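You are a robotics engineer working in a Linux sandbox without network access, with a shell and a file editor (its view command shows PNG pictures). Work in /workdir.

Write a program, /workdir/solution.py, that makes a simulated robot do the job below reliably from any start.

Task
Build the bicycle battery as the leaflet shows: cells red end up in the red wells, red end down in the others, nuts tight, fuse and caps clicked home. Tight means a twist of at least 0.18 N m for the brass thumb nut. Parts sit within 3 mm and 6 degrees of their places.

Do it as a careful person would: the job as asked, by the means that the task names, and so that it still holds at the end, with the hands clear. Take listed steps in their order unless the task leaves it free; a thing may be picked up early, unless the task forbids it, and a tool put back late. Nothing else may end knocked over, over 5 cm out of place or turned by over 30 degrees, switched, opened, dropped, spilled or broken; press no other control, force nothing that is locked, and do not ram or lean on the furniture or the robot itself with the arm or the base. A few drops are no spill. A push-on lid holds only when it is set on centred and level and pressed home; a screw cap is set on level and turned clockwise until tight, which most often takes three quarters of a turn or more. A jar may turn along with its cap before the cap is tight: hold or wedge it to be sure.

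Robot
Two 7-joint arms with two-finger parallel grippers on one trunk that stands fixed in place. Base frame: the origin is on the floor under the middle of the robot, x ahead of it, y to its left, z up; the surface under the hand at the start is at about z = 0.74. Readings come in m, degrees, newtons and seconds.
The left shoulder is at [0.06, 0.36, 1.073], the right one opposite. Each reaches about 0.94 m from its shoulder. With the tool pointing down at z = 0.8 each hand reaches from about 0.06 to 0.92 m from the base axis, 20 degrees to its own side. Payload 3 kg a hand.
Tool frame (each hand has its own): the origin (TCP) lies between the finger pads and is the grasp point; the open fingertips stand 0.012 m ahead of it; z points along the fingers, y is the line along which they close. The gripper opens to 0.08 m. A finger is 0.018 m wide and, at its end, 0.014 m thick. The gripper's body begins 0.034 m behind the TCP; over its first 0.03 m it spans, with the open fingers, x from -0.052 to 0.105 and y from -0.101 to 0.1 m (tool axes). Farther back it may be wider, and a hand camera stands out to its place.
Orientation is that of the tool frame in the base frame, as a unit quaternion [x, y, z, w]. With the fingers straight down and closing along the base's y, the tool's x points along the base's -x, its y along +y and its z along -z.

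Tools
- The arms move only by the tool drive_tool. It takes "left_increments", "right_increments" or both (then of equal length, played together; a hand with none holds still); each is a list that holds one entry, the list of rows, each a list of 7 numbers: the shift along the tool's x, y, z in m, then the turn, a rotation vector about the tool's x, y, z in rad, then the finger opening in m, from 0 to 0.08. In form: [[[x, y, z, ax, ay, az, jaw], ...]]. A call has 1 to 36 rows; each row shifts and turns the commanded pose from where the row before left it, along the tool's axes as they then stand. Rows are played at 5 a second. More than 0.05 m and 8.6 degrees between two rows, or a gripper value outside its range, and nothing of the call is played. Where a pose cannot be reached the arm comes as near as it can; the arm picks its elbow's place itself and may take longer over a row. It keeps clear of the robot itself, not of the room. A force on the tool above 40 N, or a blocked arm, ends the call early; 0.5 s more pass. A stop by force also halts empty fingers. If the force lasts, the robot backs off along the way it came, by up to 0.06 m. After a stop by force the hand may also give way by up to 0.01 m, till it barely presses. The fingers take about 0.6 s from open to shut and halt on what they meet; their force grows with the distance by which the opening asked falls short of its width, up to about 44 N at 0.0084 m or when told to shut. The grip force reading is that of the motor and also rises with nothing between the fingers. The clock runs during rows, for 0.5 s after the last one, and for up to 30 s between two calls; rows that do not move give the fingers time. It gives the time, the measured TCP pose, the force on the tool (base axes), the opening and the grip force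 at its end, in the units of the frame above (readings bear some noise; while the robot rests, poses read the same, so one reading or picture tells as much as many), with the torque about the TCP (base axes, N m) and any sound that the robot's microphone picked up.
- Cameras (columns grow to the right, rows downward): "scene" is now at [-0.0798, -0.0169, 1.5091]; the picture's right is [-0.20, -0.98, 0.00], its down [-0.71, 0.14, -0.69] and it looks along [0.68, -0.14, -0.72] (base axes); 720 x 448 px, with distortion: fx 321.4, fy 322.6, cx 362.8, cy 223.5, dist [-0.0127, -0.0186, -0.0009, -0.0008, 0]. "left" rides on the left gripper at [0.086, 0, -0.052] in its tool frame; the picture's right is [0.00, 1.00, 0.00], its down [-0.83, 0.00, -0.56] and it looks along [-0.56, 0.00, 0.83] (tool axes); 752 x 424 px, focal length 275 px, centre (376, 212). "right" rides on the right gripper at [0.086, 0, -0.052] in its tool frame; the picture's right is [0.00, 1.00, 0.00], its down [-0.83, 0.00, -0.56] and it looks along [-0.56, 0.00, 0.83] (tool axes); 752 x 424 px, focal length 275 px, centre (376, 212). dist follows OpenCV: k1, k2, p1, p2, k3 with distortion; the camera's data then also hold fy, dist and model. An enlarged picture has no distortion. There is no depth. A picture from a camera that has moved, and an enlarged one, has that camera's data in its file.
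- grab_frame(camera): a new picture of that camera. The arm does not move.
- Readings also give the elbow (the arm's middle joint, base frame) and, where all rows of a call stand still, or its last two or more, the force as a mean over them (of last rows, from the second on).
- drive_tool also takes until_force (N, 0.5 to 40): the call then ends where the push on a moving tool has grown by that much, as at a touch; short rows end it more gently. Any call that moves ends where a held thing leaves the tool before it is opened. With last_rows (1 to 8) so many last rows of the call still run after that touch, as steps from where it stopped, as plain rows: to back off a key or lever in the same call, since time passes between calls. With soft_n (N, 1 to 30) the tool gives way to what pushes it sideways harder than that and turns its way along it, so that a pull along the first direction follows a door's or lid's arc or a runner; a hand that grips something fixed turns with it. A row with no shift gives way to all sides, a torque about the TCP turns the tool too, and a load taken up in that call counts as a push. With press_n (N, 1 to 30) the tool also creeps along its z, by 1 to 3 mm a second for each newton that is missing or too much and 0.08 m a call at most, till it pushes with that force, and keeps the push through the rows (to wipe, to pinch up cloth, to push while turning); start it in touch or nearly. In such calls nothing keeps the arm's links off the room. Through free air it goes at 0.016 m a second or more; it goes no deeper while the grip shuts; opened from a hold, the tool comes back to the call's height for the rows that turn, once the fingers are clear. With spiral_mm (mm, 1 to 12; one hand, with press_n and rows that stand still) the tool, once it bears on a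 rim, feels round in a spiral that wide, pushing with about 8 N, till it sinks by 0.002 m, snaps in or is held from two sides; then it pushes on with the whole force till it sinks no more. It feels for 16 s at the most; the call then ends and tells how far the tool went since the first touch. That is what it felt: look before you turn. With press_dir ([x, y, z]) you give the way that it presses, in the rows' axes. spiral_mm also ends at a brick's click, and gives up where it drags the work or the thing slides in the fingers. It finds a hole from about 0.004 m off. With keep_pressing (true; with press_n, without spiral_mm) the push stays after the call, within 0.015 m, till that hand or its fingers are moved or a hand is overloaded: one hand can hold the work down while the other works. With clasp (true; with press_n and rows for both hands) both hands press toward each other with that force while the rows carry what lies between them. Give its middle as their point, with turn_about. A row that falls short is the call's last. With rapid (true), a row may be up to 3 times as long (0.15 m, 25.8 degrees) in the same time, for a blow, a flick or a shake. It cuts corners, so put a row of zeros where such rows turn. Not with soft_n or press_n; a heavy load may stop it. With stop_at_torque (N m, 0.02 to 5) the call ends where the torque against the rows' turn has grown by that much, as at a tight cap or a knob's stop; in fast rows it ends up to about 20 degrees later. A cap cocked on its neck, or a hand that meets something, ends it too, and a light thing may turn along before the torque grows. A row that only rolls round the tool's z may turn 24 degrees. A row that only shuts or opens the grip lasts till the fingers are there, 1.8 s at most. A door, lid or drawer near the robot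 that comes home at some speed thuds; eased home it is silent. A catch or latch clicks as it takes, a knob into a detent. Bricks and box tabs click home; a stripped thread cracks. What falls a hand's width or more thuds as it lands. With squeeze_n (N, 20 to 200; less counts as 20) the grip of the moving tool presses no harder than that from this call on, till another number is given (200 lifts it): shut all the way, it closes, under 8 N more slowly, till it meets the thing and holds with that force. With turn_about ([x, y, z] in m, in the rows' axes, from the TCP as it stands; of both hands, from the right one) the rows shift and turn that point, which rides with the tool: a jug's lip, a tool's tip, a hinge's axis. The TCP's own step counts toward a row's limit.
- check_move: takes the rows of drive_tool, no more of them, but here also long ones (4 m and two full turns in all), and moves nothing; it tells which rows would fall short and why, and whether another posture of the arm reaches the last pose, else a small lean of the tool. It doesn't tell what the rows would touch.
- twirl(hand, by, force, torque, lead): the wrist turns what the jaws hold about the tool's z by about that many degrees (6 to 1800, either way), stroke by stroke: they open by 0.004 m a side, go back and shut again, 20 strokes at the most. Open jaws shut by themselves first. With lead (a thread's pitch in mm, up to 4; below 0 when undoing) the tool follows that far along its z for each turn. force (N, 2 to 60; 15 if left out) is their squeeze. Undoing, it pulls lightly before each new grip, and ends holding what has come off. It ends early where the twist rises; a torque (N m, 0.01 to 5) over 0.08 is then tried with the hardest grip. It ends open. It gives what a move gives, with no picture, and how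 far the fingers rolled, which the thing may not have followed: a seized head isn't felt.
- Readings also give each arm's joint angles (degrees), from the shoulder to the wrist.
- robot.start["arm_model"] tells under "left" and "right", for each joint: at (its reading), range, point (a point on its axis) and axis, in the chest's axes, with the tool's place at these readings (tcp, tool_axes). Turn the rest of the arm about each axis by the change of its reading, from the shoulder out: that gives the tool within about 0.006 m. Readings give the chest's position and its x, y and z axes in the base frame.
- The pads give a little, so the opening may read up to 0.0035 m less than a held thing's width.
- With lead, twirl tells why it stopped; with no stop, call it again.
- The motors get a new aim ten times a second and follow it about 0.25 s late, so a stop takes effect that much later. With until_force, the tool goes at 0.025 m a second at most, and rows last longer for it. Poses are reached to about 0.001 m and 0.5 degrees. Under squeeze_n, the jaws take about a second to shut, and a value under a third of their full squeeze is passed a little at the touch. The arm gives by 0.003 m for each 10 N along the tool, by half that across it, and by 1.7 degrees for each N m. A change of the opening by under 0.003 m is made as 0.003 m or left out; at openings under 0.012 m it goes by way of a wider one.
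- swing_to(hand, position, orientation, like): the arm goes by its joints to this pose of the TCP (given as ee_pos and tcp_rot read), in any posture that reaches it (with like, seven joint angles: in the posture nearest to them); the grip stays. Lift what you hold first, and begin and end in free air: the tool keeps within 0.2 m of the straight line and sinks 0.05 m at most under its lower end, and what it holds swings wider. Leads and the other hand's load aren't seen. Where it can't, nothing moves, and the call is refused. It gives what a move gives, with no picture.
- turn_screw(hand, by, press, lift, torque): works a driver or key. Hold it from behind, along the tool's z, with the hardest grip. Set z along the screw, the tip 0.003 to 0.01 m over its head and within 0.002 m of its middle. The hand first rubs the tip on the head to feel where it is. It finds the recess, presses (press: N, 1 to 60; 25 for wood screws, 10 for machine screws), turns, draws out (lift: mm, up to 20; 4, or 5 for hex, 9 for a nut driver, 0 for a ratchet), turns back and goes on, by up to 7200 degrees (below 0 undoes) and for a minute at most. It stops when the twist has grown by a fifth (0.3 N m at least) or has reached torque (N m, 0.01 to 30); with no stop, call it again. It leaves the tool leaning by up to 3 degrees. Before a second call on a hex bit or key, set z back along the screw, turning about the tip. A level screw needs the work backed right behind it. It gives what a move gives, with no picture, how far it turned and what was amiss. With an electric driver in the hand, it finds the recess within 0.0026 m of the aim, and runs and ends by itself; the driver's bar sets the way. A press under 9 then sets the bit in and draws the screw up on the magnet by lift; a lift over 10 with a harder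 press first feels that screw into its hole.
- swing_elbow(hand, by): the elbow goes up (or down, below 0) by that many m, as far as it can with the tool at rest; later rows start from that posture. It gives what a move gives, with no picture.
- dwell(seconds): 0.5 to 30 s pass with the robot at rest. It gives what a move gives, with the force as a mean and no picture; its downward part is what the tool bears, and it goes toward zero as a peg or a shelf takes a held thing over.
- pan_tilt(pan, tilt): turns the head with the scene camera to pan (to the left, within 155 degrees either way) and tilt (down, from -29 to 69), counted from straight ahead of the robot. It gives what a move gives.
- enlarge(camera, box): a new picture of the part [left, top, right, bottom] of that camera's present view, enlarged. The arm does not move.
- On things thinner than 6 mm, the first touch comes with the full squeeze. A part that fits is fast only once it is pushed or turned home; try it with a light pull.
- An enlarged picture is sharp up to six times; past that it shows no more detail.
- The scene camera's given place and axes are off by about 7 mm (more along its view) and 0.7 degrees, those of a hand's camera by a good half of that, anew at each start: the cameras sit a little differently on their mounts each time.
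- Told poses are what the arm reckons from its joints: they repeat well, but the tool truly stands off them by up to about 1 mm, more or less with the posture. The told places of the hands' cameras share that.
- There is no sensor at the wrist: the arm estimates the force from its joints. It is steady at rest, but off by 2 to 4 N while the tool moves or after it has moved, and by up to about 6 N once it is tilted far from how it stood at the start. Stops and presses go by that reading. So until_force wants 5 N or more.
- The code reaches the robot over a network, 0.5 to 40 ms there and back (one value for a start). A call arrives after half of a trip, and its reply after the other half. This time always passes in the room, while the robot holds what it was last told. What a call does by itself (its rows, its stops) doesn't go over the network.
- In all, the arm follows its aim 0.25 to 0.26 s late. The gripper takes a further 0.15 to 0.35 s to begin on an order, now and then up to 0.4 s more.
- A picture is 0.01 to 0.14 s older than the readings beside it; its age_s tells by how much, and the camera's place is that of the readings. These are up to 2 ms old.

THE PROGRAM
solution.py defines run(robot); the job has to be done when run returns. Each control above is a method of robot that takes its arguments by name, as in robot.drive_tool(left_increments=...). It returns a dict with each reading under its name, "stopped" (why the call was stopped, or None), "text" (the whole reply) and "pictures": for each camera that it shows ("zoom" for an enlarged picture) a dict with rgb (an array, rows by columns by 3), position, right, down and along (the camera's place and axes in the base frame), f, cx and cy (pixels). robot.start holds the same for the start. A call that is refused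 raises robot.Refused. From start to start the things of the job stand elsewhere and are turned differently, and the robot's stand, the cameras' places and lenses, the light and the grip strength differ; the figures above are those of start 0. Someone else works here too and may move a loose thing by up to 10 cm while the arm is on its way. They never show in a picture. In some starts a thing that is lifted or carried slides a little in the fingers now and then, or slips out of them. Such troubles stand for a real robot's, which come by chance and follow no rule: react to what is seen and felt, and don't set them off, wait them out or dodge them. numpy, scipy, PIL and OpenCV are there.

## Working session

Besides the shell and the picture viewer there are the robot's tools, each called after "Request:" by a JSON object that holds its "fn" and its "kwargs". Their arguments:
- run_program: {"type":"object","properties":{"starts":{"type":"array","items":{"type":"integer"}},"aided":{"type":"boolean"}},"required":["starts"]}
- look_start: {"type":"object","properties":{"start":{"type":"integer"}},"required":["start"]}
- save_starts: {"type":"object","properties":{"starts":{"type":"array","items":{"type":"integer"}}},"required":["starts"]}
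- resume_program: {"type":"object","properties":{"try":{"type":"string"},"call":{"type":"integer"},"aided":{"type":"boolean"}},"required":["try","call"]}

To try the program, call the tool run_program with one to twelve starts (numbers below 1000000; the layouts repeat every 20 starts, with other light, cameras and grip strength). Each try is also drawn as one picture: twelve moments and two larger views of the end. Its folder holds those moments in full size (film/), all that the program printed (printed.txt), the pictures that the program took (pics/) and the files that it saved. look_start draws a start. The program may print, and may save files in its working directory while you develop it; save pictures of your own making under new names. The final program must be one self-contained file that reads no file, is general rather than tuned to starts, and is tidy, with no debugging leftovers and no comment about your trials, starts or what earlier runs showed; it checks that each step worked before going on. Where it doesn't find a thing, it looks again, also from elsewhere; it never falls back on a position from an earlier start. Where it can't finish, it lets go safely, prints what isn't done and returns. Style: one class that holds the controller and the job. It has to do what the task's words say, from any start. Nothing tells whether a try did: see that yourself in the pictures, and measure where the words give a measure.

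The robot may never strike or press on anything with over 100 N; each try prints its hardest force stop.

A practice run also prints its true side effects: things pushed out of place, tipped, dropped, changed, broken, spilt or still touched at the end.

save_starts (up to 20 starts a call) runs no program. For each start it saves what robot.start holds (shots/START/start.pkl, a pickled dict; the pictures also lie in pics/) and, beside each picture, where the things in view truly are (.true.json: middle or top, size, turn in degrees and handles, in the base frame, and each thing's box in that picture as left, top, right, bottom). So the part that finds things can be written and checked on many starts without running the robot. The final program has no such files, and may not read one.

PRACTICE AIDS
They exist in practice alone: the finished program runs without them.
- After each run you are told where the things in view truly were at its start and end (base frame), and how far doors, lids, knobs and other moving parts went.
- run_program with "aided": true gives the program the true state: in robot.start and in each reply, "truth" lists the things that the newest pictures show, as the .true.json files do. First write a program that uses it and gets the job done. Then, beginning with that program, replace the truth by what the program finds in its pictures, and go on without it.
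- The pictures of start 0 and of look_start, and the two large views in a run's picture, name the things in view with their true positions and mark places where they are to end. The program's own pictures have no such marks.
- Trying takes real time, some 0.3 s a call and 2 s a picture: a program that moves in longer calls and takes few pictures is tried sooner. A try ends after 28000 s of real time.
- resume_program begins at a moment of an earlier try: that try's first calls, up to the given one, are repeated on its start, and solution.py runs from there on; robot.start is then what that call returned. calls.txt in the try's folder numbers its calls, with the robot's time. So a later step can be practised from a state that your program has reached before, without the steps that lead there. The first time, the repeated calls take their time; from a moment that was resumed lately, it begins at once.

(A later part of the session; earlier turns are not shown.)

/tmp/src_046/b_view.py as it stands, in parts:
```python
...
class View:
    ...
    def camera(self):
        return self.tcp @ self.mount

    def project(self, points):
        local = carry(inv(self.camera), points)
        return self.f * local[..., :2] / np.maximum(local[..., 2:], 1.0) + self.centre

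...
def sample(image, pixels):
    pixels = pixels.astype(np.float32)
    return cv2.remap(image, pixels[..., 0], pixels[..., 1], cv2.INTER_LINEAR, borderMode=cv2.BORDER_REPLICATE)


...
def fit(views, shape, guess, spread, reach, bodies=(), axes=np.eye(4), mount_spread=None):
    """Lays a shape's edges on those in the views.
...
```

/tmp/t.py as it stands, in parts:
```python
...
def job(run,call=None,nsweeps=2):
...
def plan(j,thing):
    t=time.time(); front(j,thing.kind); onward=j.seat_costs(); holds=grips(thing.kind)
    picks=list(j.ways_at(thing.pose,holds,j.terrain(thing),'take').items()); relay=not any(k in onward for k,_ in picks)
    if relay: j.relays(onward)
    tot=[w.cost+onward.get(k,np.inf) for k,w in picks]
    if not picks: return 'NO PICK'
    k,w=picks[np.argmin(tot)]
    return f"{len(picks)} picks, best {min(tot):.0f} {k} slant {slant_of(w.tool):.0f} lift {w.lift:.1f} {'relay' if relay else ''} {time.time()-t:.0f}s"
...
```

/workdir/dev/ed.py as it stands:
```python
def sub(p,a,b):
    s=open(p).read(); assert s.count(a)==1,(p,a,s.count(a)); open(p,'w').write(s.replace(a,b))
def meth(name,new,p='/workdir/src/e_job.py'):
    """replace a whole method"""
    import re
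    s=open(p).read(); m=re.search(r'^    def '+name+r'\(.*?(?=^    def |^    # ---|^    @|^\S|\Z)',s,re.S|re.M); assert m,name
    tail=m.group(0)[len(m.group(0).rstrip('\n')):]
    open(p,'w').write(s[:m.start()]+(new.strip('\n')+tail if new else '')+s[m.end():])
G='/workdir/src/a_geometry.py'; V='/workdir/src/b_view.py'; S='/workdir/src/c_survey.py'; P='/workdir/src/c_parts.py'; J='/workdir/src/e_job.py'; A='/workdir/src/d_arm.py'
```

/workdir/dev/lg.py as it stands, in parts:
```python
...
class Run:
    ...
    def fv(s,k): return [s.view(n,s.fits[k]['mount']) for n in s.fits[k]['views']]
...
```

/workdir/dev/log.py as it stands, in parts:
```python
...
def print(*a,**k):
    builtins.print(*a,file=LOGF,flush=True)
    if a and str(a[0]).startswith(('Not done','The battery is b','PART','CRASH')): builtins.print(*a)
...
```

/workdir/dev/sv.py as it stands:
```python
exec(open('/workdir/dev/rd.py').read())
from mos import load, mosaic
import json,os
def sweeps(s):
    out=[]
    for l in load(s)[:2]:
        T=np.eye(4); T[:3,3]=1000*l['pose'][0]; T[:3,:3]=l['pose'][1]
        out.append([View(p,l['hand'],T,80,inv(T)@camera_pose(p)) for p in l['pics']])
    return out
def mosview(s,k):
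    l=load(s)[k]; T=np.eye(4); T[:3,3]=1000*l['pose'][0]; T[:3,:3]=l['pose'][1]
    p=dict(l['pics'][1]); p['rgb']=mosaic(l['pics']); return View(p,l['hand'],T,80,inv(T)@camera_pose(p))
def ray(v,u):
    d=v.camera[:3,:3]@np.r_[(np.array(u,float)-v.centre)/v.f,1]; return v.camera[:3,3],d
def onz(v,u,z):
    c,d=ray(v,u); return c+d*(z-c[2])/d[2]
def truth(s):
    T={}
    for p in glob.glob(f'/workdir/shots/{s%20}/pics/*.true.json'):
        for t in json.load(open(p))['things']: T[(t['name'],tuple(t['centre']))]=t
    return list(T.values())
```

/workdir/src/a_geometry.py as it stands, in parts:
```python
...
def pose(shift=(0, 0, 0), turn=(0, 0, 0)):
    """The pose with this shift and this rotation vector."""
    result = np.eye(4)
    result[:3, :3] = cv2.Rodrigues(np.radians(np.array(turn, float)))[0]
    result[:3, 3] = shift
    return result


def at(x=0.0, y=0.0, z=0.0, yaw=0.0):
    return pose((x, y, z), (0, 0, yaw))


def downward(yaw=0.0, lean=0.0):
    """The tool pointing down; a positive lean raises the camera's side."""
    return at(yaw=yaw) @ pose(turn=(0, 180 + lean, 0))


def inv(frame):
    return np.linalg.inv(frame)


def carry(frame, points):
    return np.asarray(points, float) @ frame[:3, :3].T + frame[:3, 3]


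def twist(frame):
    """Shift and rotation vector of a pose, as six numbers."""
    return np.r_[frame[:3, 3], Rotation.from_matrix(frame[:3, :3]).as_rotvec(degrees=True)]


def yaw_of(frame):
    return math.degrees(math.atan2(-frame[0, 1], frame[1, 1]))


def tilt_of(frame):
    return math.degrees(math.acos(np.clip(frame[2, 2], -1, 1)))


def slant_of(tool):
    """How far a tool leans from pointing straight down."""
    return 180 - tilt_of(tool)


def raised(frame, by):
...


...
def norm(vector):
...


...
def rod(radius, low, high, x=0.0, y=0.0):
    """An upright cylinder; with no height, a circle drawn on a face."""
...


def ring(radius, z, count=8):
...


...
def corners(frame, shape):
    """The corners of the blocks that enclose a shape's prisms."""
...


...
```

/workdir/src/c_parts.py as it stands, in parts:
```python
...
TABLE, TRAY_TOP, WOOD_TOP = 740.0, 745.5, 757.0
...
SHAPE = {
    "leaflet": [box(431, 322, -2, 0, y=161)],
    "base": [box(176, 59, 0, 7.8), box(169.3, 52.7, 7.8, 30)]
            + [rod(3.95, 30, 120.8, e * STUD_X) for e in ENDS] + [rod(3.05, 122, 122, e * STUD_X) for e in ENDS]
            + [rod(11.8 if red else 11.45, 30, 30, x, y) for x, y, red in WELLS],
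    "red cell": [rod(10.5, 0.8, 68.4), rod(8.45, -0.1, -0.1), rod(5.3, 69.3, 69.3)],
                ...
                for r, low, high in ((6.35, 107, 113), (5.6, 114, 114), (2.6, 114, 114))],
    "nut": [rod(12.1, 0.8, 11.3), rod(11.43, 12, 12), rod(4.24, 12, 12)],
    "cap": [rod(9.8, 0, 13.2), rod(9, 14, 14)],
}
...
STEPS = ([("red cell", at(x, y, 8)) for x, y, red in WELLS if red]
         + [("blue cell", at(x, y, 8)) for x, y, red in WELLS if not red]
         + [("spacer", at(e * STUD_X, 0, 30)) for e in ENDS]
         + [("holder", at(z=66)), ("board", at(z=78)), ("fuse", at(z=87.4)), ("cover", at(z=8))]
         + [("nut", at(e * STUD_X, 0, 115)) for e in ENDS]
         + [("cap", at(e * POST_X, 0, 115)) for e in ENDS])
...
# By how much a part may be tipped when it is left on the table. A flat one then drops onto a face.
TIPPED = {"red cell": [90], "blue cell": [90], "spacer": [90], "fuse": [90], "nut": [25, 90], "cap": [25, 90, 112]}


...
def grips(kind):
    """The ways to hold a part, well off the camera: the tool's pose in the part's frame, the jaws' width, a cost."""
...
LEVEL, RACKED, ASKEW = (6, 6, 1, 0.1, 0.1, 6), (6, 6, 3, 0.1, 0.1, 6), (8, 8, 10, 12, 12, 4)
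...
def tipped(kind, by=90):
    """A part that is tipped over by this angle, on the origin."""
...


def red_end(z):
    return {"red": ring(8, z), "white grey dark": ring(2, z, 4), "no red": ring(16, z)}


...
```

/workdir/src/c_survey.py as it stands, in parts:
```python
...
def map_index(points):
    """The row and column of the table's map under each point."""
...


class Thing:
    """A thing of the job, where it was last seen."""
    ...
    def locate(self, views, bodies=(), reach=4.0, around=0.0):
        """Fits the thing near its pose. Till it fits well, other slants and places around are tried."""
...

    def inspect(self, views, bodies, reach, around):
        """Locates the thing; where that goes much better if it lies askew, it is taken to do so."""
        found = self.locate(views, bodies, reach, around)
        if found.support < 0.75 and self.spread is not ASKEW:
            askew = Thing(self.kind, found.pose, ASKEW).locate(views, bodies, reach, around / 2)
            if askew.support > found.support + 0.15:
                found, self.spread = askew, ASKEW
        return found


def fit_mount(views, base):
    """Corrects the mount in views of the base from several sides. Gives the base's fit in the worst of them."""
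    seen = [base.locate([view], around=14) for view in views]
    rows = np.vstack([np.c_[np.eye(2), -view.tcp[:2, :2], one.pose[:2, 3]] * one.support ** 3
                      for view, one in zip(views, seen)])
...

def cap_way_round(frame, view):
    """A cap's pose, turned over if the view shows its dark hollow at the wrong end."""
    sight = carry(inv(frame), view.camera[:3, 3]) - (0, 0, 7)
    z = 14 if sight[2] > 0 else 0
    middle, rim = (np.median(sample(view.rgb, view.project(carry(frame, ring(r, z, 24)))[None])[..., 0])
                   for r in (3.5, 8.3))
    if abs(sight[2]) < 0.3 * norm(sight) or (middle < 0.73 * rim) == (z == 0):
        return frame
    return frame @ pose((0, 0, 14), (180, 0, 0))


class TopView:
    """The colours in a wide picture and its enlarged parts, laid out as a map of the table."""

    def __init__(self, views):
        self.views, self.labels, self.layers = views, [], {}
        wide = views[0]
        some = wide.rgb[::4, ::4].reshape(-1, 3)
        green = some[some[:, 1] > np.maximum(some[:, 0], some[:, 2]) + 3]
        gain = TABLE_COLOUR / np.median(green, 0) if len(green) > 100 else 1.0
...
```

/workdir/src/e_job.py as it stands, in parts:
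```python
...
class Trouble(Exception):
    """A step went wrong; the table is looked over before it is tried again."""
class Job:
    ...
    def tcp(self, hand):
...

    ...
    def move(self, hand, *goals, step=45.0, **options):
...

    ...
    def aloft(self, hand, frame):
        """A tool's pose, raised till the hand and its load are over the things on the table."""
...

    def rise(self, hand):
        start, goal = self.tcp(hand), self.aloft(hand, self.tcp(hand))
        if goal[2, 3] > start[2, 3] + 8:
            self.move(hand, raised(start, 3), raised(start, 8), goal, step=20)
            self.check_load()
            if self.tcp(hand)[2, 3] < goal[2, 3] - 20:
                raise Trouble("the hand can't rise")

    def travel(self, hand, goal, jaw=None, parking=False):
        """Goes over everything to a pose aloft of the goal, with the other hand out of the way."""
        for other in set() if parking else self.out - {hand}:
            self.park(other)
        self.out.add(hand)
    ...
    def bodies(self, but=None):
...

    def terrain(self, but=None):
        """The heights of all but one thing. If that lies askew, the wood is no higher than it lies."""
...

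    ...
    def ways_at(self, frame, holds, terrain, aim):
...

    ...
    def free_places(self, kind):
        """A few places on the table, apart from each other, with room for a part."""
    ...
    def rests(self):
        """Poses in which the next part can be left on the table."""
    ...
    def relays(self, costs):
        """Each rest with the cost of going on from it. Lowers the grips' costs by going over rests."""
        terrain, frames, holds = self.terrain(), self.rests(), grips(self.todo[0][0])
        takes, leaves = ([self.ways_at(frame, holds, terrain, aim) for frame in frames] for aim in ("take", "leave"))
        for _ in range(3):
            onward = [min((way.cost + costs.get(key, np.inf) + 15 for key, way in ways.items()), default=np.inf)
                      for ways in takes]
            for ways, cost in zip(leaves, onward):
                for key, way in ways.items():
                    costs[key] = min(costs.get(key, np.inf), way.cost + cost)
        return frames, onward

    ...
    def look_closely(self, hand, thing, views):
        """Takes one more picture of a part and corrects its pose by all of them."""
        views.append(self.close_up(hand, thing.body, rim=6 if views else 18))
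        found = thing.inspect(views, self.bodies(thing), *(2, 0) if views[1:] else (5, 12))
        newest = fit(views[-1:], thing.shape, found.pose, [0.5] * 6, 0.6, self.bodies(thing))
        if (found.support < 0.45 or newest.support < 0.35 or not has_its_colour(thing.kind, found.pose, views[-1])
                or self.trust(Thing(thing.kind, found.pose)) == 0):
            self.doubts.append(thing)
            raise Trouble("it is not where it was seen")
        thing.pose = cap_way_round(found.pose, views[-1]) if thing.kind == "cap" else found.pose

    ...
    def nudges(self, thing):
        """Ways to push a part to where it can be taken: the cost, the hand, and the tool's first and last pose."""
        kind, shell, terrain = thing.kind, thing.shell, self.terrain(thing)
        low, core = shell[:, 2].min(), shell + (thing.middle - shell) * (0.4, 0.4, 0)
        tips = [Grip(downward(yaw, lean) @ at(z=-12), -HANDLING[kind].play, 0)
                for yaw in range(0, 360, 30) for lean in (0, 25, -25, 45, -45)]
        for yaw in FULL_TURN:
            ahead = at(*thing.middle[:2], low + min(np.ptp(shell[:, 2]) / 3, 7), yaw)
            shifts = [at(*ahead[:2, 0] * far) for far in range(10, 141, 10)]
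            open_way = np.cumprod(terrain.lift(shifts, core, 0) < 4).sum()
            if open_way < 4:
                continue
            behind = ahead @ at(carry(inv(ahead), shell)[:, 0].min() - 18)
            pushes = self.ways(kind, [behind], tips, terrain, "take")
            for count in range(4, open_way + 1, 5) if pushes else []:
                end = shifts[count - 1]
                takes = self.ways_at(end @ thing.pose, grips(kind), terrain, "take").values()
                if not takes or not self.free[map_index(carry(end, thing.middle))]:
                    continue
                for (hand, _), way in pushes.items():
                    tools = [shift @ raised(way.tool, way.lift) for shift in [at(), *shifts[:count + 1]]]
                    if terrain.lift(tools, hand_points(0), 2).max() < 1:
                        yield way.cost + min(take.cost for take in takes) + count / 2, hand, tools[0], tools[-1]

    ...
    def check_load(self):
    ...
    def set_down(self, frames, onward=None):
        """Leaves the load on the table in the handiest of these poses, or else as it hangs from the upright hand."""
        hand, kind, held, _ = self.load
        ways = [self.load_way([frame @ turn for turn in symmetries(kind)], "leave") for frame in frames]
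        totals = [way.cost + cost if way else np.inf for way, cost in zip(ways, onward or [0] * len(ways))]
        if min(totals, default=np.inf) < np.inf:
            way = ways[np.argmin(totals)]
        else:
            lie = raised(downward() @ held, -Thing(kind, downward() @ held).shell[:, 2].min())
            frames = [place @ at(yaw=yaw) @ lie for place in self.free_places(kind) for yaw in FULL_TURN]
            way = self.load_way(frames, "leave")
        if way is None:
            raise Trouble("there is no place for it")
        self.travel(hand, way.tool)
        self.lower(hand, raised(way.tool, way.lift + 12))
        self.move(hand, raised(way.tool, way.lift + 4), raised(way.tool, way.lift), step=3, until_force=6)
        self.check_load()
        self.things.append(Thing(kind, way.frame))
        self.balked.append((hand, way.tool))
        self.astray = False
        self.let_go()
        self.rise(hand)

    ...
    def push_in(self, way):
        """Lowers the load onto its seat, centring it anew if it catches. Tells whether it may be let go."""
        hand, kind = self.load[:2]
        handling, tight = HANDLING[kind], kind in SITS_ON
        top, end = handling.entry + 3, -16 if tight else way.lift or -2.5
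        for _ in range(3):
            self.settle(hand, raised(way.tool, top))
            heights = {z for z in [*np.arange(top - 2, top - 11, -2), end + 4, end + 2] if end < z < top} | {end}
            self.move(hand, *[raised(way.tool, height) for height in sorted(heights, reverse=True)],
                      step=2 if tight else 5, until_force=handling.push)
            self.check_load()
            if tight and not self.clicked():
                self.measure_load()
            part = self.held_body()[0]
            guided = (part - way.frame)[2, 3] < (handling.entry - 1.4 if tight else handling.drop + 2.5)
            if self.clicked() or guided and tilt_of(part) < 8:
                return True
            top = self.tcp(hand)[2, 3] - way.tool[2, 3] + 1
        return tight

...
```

```bash
cd /workdir && cat > /tmp/e.py <<'E'
exec(open('/workdir/dev/ed.py').read())
import re
sub(P,'''"nut": [rod(12.1, 0.8, 11.3), rod(11.43, 12, 12), rod(4.24, 12, 12)],''','''"nut": [rod(12.1, 0.8, 11.3), rod(11.43, 12, 12), rod(4.24, 12, 12), rod(9.9, -1.2, -1.2), rod(4.24, -1.2, -1.2)],''')
sub(P,'''TIPPED = {"red cell": [90], "blue cell": [90], "spacer": [90], "fuse": [90], "nut": [25, 90], "cap": [25, 90, 112]}''',
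'''TIPPED = {"red cell": [90], "blue cell": [90], "spacer": [90], "fuse": [90],
          "nut": [25, 90, 105], "cap": [25, 90, 105]}''')
sub(P,'''def red_end(z):''','''def landed(kind, frame):
    """How a part comes to rest that is left on the table in this pose."""
    if not SHAPE[kind][0].round:
        return frame
    middle, yaw = corners(frame, SHAPE[kind][:1]).mean(0), math.degrees(math.atan2(frame[0, 2], -frame[1, 2]))
    return at(*middle[:2], TABLE, yaw) @ tipped(kind, 90 * round(tilt_of(frame) / 90))


def red_end(z):''')
s=open(S).read(); a=s.index('def cap_way_round'); b=s.index('class TopView')
open(S,'w').write(s[:a]+'''def way_round(kind, frame, views, bodies):
    """A part's pose, turned over if a nut's chamfer or a cap's dark hollow shows at the wrong end."""
    heights = corners(at(), SHAPE[kind])[:, 2]
    over, view = frame @ pose((0, 0, heights.min() + heights.max()), (180, 0, 0)), views[-1]
    sight = carry(inv(frame), view.camera[:3, 3]) - (0, 0, heights.mean())
    if kind == "nut":
        as_it_is, turned = (fit(views, SHAPE[kind], one, LEVEL, 2, bodies).support for one in (frame, over))
        return over if turned > as_it_is + 0.1 else frame
    if kind == "cap" and abs(sight[2]) > 0.3 * norm(sight):
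        rings = np.array([ring(radius, heights.max() * (sight[2] > 0), 24) for radius in (3.5, 8.3)])
        middle, rim = np.median(sample(view.rgb, view.project(carry(frame, rings)))[..., 0], axis=1)
        return over if (middle < 0.73 * rim) == (sight[2] > 0) else frame
    return frame


'''+s[b:])
sub(J,'''cap_way_round(found.pose, views[-1]) if thing.kind == "cap" else found.pose''','''way_round(thing.kind, found.pose, views, self.bodies(thing))''')
sub(J,'''        terrain, frames, holds = self.terrain(), self.rests(), grips(self.todo[0][0])
        takes, leaves = ([self.ways_at(frame, holds, terrain, aim) for frame in frames] for aim in ("take", "leave"))
''','''        kind, terrain, frames = self.todo[0][0], self.terrain(), self.rests()
        takes = [self.ways_at(landed(kind, frame), grips(kind), terrain, "take") for frame in frames]
        leaves = [self.ways_at(frame, grips(kind), terrain, "leave") for frame in frames]
''')
sub(J,'''self.things.append(Thing(kind, way.frame))''','''self.things.append(Thing(kind, landed(kind, way.frame)))''')
sub(J,'''            self.move(hand, raised(start, 3), raised(start, 8), goal, step=20)
            self.check_load()
''','''            self.move(hand, raised(start, 3), raised(start, 8), goal, step=20)
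            if start[2, 3] + 40 < self.tcp(hand)[2, 3] < goal[2, 3] - 20 or slant_of(start) > 10 and 0:
                pass
            self.check_load()
''') if 0 else None
meth('rise','''
    def rise(self, hand):
        """Lifts a hand over the things on the table. Where the wrist can't keep its slant, it is turned upright."""
        start, goal = self.tcp(hand), self.aloft(hand, self.tcp(hand))
        if goal[2, 3] > start[2, 3] + 8:
            self.move(hand, raised(start, 3), raised(start, 8), goal, step=20)
            self.check_load()
            if self.tcp(hand)[2, 3] < goal[2, 3] - 20:
                goal = self.aloft(hand, at(*goal[:3, 3]) @ downward(yaw_of(goal)))
                if not self.move(hand, goal, step=10, until_force=15):
                    raise Trouble("the hand can't rise")
''')
sub(J,'''                if not takes or not self.free[map_index(carry(end, thing.middle))]:
''','''                place = map_index(carry(end, thing.middle))
                if not takes or not self.free[place] or self.inland[place] < 60:
''')
sub(J,'''            guided = (part - way.frame)[2, 3] < (handling.entry - 1.4 if tight else handling.drop + 2.5)
''','''            height = (part - way.frame)[2, 3]
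            if kind == "nut" and height < 3:
                raise Trouble("its thread doesn't catch")
            guided = height < (handling.entry - 1.4 if tight else handling.drop + 2.5)
''')
E
python3 /tmp/e.py && ./mk && grep -n -A3 "^def yaw_of\|^def downward\|^def carry" src/a_geometry.py && cp dev/oj.py /tmp/t.py && cat >> /tmp/t.py <<'E'
j=job('053_start161',731)
part=[t for t in j.things if t.kind=='cap'][0]
P=j.free_places('cap')
j.built=[b for b in j.built if b[0]!='nut']; j.todo+=[s for s in STEPS if s[0]=='nut']
for kind in ('cap','nut'):
  part.kind=kind; part.shape=SHAPE[kind]
  for by in (25,105,90): f=P[0]@at(yaw=33)@tipped(kind,by); print(np.round(twist(inv(f)@landed(kind,f)),1))
  for name,lie in (('inv',tipped(kind,180)),('90',tipped(kind,90))):
    for p in P[:2]:
        part.pose=p@at(yaw=30)@lie; print(kind,name,p[:2,3],plan(j,part))
R=Run('053_start161')
for k,f in enumerate(R.fits):
    if f['tag']=='inspect' and f['views'][-1] in(288,303,270) and f['support']>.68: print(f['views'],round(tilt_of(f['pose'])),round(tilt_of(way_round('cap',f['pose'],R.fv(k),[]))))
E
python3 /tmp/t.py
```

```text
32:def downward(yaw=0.0, lean=0.0):
33-    """The tool pointing down; a positive lean raises the camera's side."""
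34-    return at(yaw=yaw) @ pose(turn=(0, 180 + lean, 0))
35-
--
41:def carry(frame, points):
42-    return np.asarray(points, float) @ frame[:3, :3].T + frame[:3, 3]
43-
44-
--
50:def yaw_of(frame):
51-    return math.degrees(math.atan2(-frame[0, 1], frame[1, 1]))
52-
53-
[  0.   -4.3  -2.6 -25.   -0.    0. ]
[ -0.   -3.    0.6 -15.    0.   -0. ]
[-0.  0.  0.  0. -0. -0.]
cap inv [478.  -2.] 2 picks, best 78 ('right', 8) slant 45 lift 8.2 relay 8s
cap inv [390.  64.] 2 picks, best 79 ('right', 8) slant 45 lift 8.2 relay 8s
cap 90 [478.  -2.] 4 picks, best 72 ('left', 6) slant 0 lift 3.2 relay 9s
cap 90 [390.  64.] 9 picks, best 72 ('left', 6) slant 0 lift 3.2 relay 8s
[  0.   -4.5  -3.6 -25.   -0.    0. ]
[ -0.   -2.5   0.5 -15.    0.   -0. ]
[ 0.  0.  0.  0. -0. -0.]
nut inv [478.  -2.] 2 picks, best 76 ('right', 8) slant 45 lift 9.6 relay 8s
nut inv [390.  64.] 2 picks, best 77 ('right', 8) slant 45 lift 9.6 relay 8s
nut 90 [478.  -2.] 4 picks, best 70 ('left', 6) slant 0 lift 0.9 relay 8s
nut 90 [390.  64.] 9 picks, best 70 ('left', 6) slant 0 lift 0.9 relay 8s
[269, 270] 0 0
[288] 0 180
[288] 18 162
[288] 17 163
[288] 17 163
[288] 18 162
[288] 17 163
[288] 15 165
[288] 18 162
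[288] 18 162
[288] 18 162
[288] 17 163
[303] 17 163
[303] 18 162
```

```bash
cd /workdir && cat > /tmp/q.py <<'E'
import sys; sys.argv=['x']; exec(open('/workdir/dev/lg.py').read())
R=Run('055_start161')
ks=[k for k,f in enumerate(R.fits) if f['tag']=='inspect']
for n in sorted({R.fits[k]['views'][-1] for k in ks}):
    k=max([k for k in ks if R.fits[k]['views'][-1]==n],key=lambda k:R.fits[k]['support']); f=R.fits[k]; V=R.fv(k)
    print(n,f['views'],round(f['support'],2),round(tilt_of(f['pose'])),f['pose'][:3,3].round(1))
    if tilt_of(f['pose'])>150:
        for r in (6.2,6.6,7,7.4,7.8,9,9.3):
            a=fit(V,SHAPE['cap']+[rod(r,0,0)],f['pose'],LEVEL,1); b=fit(V,[rod(r,0,0)],a.pose,[.2]*6,.3); print('  ',r,round(a.support,2),round(b.support,2),end='')
        print()
E
python3 /tmp/q.py
```

```text
0 [0] 0.2 26 [ 617.2 -208.7  751. ]
15 [15] 0.65 0 [ 471.7 -247.   741.2]
16 [16] 0.99 180 [ 470.7 -246.9  755.4]
   6.2 0.86 0.46   6.6 0.89 1.0   7 0.85 0.47   7.4 0.88 0.76   7.8 0.98 0.97   9 0.67 0.0   9.3 0.67 0.29
31 [31] 0.75 19 [ 336.2 -248.2  737.4]
32 [32] 0.99 180 [ 335.1 -246.4  755.8]
   6.2 0.76 0.52   6.6 0.99 1.0   7 0.8 0.41   7.4 0.84 0.5   7.8 0.98 0.97   9 0.65 0.0   9.3 0.65 0.0
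33 [32, 33] 0.78 180 [ 335.5 -246.4  754.3]
   6.2 0.71 0.56   6.6 0.74 0.77   7 0.7 0.64   7.4 0.68 0.59   7.8 0.77 0.79   9 0.52 0.34   9.3 0.55 0.37
```

```bash
cd /workdir && cat > /tmp/e.py <<'E'
exec(open('/workdir/dev/ed.py').read())
s=open(S).read(); a=s.index('def way_round'); b=s.index('class TopView'); open(S,'w').write(s[:a]+s[b:])
sub(J,'''way_round(thing.kind, found.pose, views, self.bodies(thing))''','found.pose')
sub(P,'''"cap": [rod(9.8, 0, 13.2), rod(9, 14, 14)],''','''"cap": [rod(9.8, 0, 13.2), rod(9, 14, 14), rod(7.8, 0, 0), rod(6.6, 0, 0)],''')
meth('inspect','''
    def inspect(self, views, bodies, reach, around):
        """Locates the thing; where that goes much better if it lies upside down or askew, it is taken to do so."""
        found = self.locate(views, bodies, reach, around)
        if self.kind in ("nut", "cap") and found.support < 0.9:
            over = pose((0, 0, self.shape[1].high + self.shape[-1].low), (180, 0, 0))
            turned = Thing(self.kind, found.pose @ over, self.spread).locate(views, bodies, reach, around / 2)
            found = turned if turned.support > found.support + 0.1 else found
        if found.support < 0.75 and self.spread is not ASKEW:
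            askew = Thing(self.kind, found.pose, ASKEW).locate(views, bodies, reach, around / 2)
            if askew.support > found.support + 0.15:
                found, self.spread = askew, ASKEW
        return found
''',S)
E
python3 /tmp/e.py && ./mk && cat > /tmp/q.py <<'E'
import sys; sys.argv=['x']; exec(open('/workdir/dev/lg.py').read())
from multiprocessing import Pool
def one(d):
    r=d.split('/')[-1]; out=[]
    try: R=Run(r)
    except Exception: return out
    seen=set()
    for k,f in enumerate(R.fits):
        kind={12.1:'nut',9.8:'cap'}.get(round(f['shape'][0].half_x,1))
        if f['tag']=='inspect' and kind and f['views'][-1] not in seen:
            seen.add(f['views'][-1]); V=R.fv(k); ra=(2,0) if V[1:] else (5,12); sp=LEVEL if f['spread']==LEVEL else ASKEW
            a=Thing(kind,f['guess'],sp).locate(V,f['bodies'],*ra)
            over=pose((0,0,SHAPE[kind][1].high+SHAPE[kind][-1].low),(180,0,0))
            b=Thing(kind,a.pose@over,sp).locate(V,f['bodies'],ra[0],ra[1]/2)
            out.append((r,kind,f['views'][-1],len(V),round(tilt_of(a.pose)),round(a.support,2),round(b.support,2)))
    return out
res=sum(Pool(4).map(one,sorted(glob.glob('/workdir/runs/05[0-5]_*'))+['/workdir/runs/042_start134']),[])
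for kind in('nut','cap'):
    a=np.array([x[5:] for x in res if x[1]==kind and x[4]<10]); print(kind,len(a),np.percentile(a[:,0]-a[:,1],[0,5,10,50,95]).round(2))
for x in res:
    if x[6]>x[5]-0.03 and max(x[5:])>.6 or x[4]>60 and max(x[5:])>.6: print(x)
E
time python3 /tmp/q.py
```

```text
nut 97 [-0.44 -0.27  0.18  0.23  0.29]
cap 87 [-0.41 -0.19  0.24  0.35  0.4 ]
('053_start157', 'nut', 242, 1, 90, 0.51, 0.72)
('053_start157', 'nut', 257, 1, 90, 0.57, 0.73)
('053_start157', 'nut', 258, 1, 88, 0.75, 0.72)
('053_start157', 'nut', 259, 2, 85, 0.58, 0.69)
('053_start157', 'nut', 260, 1, 71, 0.57, 0.69)
('053_start157', 'nut', 275, 1, 90, 0.54, 0.75)
('053_start157', 'nut', 290, 1, 90, 0.52, 0.73)
('053_start157', 'nut', 305, 1, 90, 0.51, 0.7)
('053_start157', 'nut', 320, 1, 90, 0.76, 0.59)
('053_start157', 'nut', 321, 2, 90, 0.74, 0.51)
('053_start159', 'nut', 193, 1, 0, 0.45, 0.86)
('053_start159', 'nut', 208, 1, 0, 0.38, 0.82)
('053_start161', 'cap', 288, 1, 0, 0.69, 0.87)
('053_start161', 'cap', 303, 1, 0, 0.54, 0.89)
('053_start161', 'cap', 318, 1, 0, 0.7, 0.89)
('053_start161', 'cap', 333, 1, 0, 0.48, 0.89)
('054_start159', 'nut', 0, 1, 0, 0.48, 0.79)
('054_start159', 'nut', 15, 1, 0, 0.5, 0.82)
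('054_start159', 'nut', 30, 1, 0, 0.53, 0.84)
('054_start159', 'nut', 31, 2, 0, 0.58, 0.84)
('054_start159', 'nut', 154, 1, 76, 0.61, 0.55)
('054_start159', 'nut', 216, 1, 81, 0.63, 0.55)
('055_start161', 'cap', 15, 1, 0, 0.65, 0.88)
('055_start161', 'cap', 16, 1, 180, 0.91, 0.67)
('055_start161', 'cap', 31, 1, 0, 0.67, 0.9)
('055_start161', 'cap', 32, 1, 180, 0.99, 0.66)
('055_start161', 'cap', 33, 2, 180, 0.76, 0.52)
('042_start134', 'nut', 254, 1, 90, 0.65, 0.58)
('042_start134', 'nut', 255, 2, 90, 0.76, 0.52)
real	2m19.159s
user	4m9.793s
sys	0m1.358s
```

```bash
cd /workdir && ./mk dev/log.py /tmp/state.py
```

```text
(no output)
```

Request:
{"fn": "resume_program", "kwargs": {"try": "053_start159", "call": 543}}

```text
start 159: the program ran to its end; ended at 1273 s after 192 calls; force stops 0; side effects: none; picture: runs/057_start159/film.png
truly, at the start (base frame, m): battery base middle [0.549, -0.014, 0.801], turned 89.0 degrees; lithium cell middle [0.6, 0.188, 0.78], turned -58.0 degrees; lithium cell middle [0.528, 0.305, 0.78], turned -58.0 degrees; lithium cell middle [0.619, 0.253, 0.78], turned -58.0 degrees; lithium cell middle [0.552, 0.266, 0.78], turned -58.0 degrees; lithium cell middle [0.643, 0.214, 0.78], turned -58.0 degrees; lithium cell middle [0.571, 0.332, 0.78], turned -58.0 degrees; lithium cell middle [0.576, 0.227, 0.78], turned -58.0 degrees; lithium cell middle [0.667, 0.175, 0.78], turned -58.0 degrees; lithium cell middle [0.595, 0.293, 0.78], turned -58.0 degrees; lithium cell middle [0.625, 0.149, 0.78], turned -58.0 degrees; cell holder middle [0.349, -0.255, 0.746], turned 87.0 degrees; contact board middle [0.518, -0.299, 0.765], turned -48.0 degrees; battery cover middle [0.712, -0.288, 0.797], turned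 157.0 degrees; spacer tube middle [0.508, 0.439, 0.758], turned -94.0 degrees; spacer tube middle [0.56, 0.401, 0.758], turned -80.0 degrees
truly, at the end (base frame, m): battery base middle [0.624, -0.014, 0.801], turned 88.0 degrees; battery cover middle [0.625, -0.014, 0.805], turned -92.0 degrees; brass thumb nut middle [0.622, -0.088, 0.861], turned 88.0 degrees; brass thumb nut middle [0.627, 0.06, 0.861], turned -77.0 degrees; socket cap middle [0.624, -0.035, 0.862], turned 130.0 degrees; socket cap middle [0.625, 0.007, 0.862], turned -31.0 degrees
The battery is built.
```

Request:
{"fn": "resume_program", "kwargs": {"try": "053_start161", "call": 731}}

```text
start 161: the program ran to its end; ended at 1526 s after 117 calls; force stops 0; side effects: none; picture: runs/058_start161/film.png
truly, at the start (base frame, m): battery base middle [0.604, -0.139, 0.801], turned 137.0 degrees; lithium cell middle [0.5, 0.152, 0.78], turned -87.0 degrees; lithium cell middle [0.494, 0.29, 0.78], turned -87.0 degrees; lithium cell middle [0.548, 0.2, 0.78], turned -87.0 degrees; lithium cell middle [0.496, 0.244, 0.78], turned -87.0 degrees; lithium cell middle [0.55, 0.154, 0.78], turned -87.0 degrees; lithium cell middle [0.544, 0.292, 0.78], turned -87.0 degrees; lithium cell middle [0.498, 0.198, 0.78], turned -87.0 degrees; lithium cell middle [0.552, 0.109, 0.78], turned -87.0 degrees; lithium cell middle [0.546, 0.246, 0.78], turned -87.0 degrees; lithium cell middle [0.502, 0.106, 0.78], turned -87.0 degrees; cell holder middle [0.434, -0.351, 0.763], turned 87.0 degrees; contact board middle [0.52, -0.362, 0.765], turned -87.0 degrees; battery cover middle [0.762, -0.435, 0.797], turned 8.0 degrees; spacer tube middle [0.688, 0.078, 0.758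], turned -155.0 degrees; spacer tube middle [0.371, -0.1, 0.758], turned 148.0 degrees
truly, at the end (base frame, m): battery base middle [0.602, -0.142, 0.801], turned 136.0 degrees; battery cover middle [0.602, -0.141, 0.805], turned -44.0 degrees; brass thumb nut middle [0.655, -0.193, 0.861], turned -51.0 degrees; brass thumb nut middle [0.549, -0.09, 0.861], turned 7.0 degrees; socket cap middle [0.587, -0.127, 0.862], turned -123.0 degrees; socket cap middle [0.617, -0.156, 0.862], turned 115.0 degrees
The battery is built.
```

Request:
{"fn": "resume_program", "kwargs": {"try": "053_start166", "call": 153}}

```text
start 166: the program ran to its end; ended at 1425 s after 680 calls; force stops 0; side effects: none; picture: runs/059_start166/film.png
truly, at the start (base frame, m): battery base middle [0.662, -0.037, 0.801], turned -14.0 degrees; lithium cell middle [0.694, 0.206, 0.78], turned -59.0 degrees; lithium cell middle [0.624, 0.325, 0.78], turned -59.0 degrees; lithium cell middle [0.714, 0.271, 0.78], turned -59.0 degrees; lithium cell middle [0.647, 0.285, 0.78], turned -59.0 degrees; lithium cell middle [0.737, 0.232, 0.78], turned -59.0 degrees; lithium cell middle [0.667, 0.35, 0.78], turned -59.0 degrees; lithium cell middle [0.671, 0.245, 0.78], turned -59.0 degrees; lithium cell middle [0.761, 0.192, 0.78], turned -59.0 degrees; lithium cell middle [0.69, 0.311, 0.78], turned -59.0 degrees; lithium cell middle [0.718, 0.166, 0.78], turned -59.0 degrees; cell holder middle [0.428, -0.134, 0.746], turned -90.0 degrees; contact board middle [0.487, -0.329, 0.762], turned 180.0 degrees; battery cover middle [0.842, -0.257, 0.797], turned -176.0 degrees; spacer tube middle [0.437, 0.406, 0.758], turned -101.0 degrees; spacer tube middle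 [0.524, 0.103, 0.758], turned 85.0 degrees
truly, at the end (base frame, m): battery base middle [0.662, -0.056, 0.801], turned -25.0 degrees; cell holder middle [0.662, -0.056, 0.812], turned 155.0 degrees; contact board middle [0.662, -0.055, 0.826], turned 155.0 degrees; battery cover middle [0.662, -0.056, 0.805], turned 155.0 degrees; blade fuse middle [0.662, -0.055, 0.837], turned -25.0 degrees; brass thumb nut middle [0.595, -0.024, 0.861], turned 5.0 degrees; brass thumb nut middle [0.729, -0.087, 0.861], turned 170.0 degrees; socket cap middle [0.643, -0.047, 0.862], turned 105.0 degrees; socket cap middle [0.681, -0.065, 0.862], turned 30.0 degrees
The battery is built.
```

```bash
cd /workdir; for r in 057_start159 058_start161 059_start166; do echo == $r; grep -E "^\[|^[a-z ]+: " runs/$r/log.txt | grep -v -E "swing|EDGE" | cut -c1-125 | head -22; done
```

```text
== 057_start159
[904s c547] NUDGE nut [505.96   7.03 746.29]
[904s c547]    nudged False
[904s c547] ROOM nut [505.96   7.03 746.29]
[924s c554]    slid True [80.  0.]
nut: there was no room around it
[939s c573] identify 7s missing {} base (array([625.95, -14.74]), 88.6)
[973s c580] GRASP nut right at [506.24   7.38 746.94] tilt 180 slant 45 grip [0.   0.   6.05] q [ 35.  40.  14. 115. -83.  53
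[977s c583] SET DOWN nut
[1027s c595] GRASP nut right at [388.71 180.86 749.62] tilt 90 slant 45 grip [ 0.    0.   11.32] q [ 79.  55. -12.  87. -34. 
[1031s c598] SET DOWN nut
[1072s c609] GRASP nut right at [450.01  91.06 746.56] tilt 0 slant 0 grip [ 0.   0.  13.5] q [ 60.  39. -10. 114.  15.  27. 
[1076s c612] INSERT nut [-74.   0.] cost 1.1 lift 0.0 slant 0 held [-0.87 -0.03  0.06]
[1204s c689] DONE nut 18 base [625.22 -13.26] 88.5
[1218s c696] GRASP cap right at [463.13  -0.33 746.33] tilt 0 slant 0 grip [ 0.  0. 14.] q [ 31.  34.   9. 126. -14.  21.   6
[1222s c699] INSERT cap [-21.   0.] cost 3.1 lift 0.0 slant 0 held [ 0.62 -0.06 -0.24]
[1237s c712] DONE cap 19 base [624.4  -13.78] 88.1
[1248s c717] GRASP cap right at [328.44 -92.74 746.35] tilt 0 slant 0 grip [ 0.  0. 14.] q [ 38.  21.   3. 156. -20.   4.  15
[1254s c721] INSERT cap [21.  0.] cost 1.7 lift 0.0 slant 0 held [ 0.04 -0.09  0.11]
[1268s c734] DONE cap 20 base [624.42 -14.15] 88.2
[1273s c735] END real 604s cpu 68s
== 058_start161
[1272s c735] NUDGE cap [ 630.26 -199.96  749.84]
[1272s c735]    nudged False
[1272s c735] ROOM cap [ 630.26 -199.96  749.84]
[1272s c735]    slid False [0. 0.]
cap: no hand can take it
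[1291s c755] identify 6s missing {} base (array([ 602.91, -142.03]), 135.7)
[1310s c760] NUDGE cap [ 470.82 -247.06  748.11]
[1327s c765]    nudged True
cap: it had to be pushed into the open
[1338s c783] identify 6s missing {} base (array([ 602.66, -143.29]), 135.6)
[1387s c797] GRASP cap left at [ 382.1  -263.64  746.88] tilt 180 slant 45 grip [0.  0.  6.6] q [  65.   50.   -3.   96. -103
[1393s c801] SET DOWN cap
[1449s c815] GRASP cap left at [389.69  71.03 749.73] tilt 85 slant 40 grip [ 0.    0.   11.83] q [ 70.  36. -20. 123. -15.  
[1453s c818] SET DOWN cap
[1503s c831] GRASP cap right at [475.45  -2.39 745.93] tilt 0 slant 0 grip [ 0.  0. 14.] q [ 23.  35.  15. 124. -23.  23.  72
[1508s c834] INSERT cap [21.  0.] cost 3.2 lift 0.0 slant 0 held [-0.04 -0.06 -0.35]
[1522s c847] DONE cap 20 base [ 602.44 -141.99] 135.6
[1526s c848] END real 238s cpu 68s
== 059_start166
[251s c160] NUDGE red cell [769.52  23.93 752.56]
[251s c160]    nudged False
[251s c160] ROOM red cell [769.52  23.93 752.56]
[272s c166]    slid True [ -7.76 -28.98]
red cell: there was no room around it
[287s c185] identify 16s missing {} base (array([659.34, -55.88]), -24.4)
[321s c192] GRASP red cell left at [769.84  23.7  750.69] tilt 90 slant 0 grip [ 0.   0.  34.6] q [ 13.  76.  26.  48. -29.  
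[325s c195] SET DOWN red cell
[375s c209] GRASP red cell right at [472.82 176.46 752.32] tilt 90 slant 45 grip [ 0.    0.   58.92] q [ 46.  48.  15. 103. -
[381s c213] SET DOWN red cell
[414s c225] GRASP red cell right at [474.36 174.13 775.1 ] tilt 0 slant 1 grip [ 0.  0. 69.] q [ 70.  45. -20.  95.  21.  44.
[420s c229] INSERT red cell [ 50.  -12.5] cost 2.6 lift 13.8 slant 0 held [0.42 0.12 0.14]
[438s c242] DONE red cell 5 base [660.07 -52.82] -24.1
[452s c248] GRASP blue cell left at [667.33 350.35 779.74] tilt 0 slant 0 grip [ 0.  0. 69.] q [-17.  34.  18. 114. -18.  35.
[456s c251] INSERT blue cell [-25.  -12.5] cost 1.5 lift 12.8 slant 0 held [ 0.22  0.16 -0.34]
[475s c264] DONE blue cell 6 base [659.9  -53.53] -24.5
[484s c269] GRASP blue cell left at [761.37 191.96 780.  ] tilt 0 slant 0 grip [ 0.  0. 69.] q [ -2.  51.  20.  82. -20.  50.
[488s c272] INSERT blue cell [ 25.  -12.5] cost 1.5 lift 12.0 slant 0 held [0.05 0.17 0.42]
[503s c283] DONE blue cell 7 base [660.16 -53.6 ] -24.3
[511s c288] GRASP blue cell left at [718.   166.52 780.19] tilt 0 slant 0 grip [ 0.  0. 69.] q [ -4.  46.  23.  93. -24.  46.
[515s c291] INSERT blue cell [ 0.  12.5] cost 1.6 lift 13.6 slant 0 held [ 0.75  0.13 -0.41]
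[533s c304] DONE blue cell 8 base [660.05 -53.16] -24.4
```

```bash
cd /workdir && cp -r src /tmp/src_059 && ./mk dev/log.py
```

```text
(no output)
```

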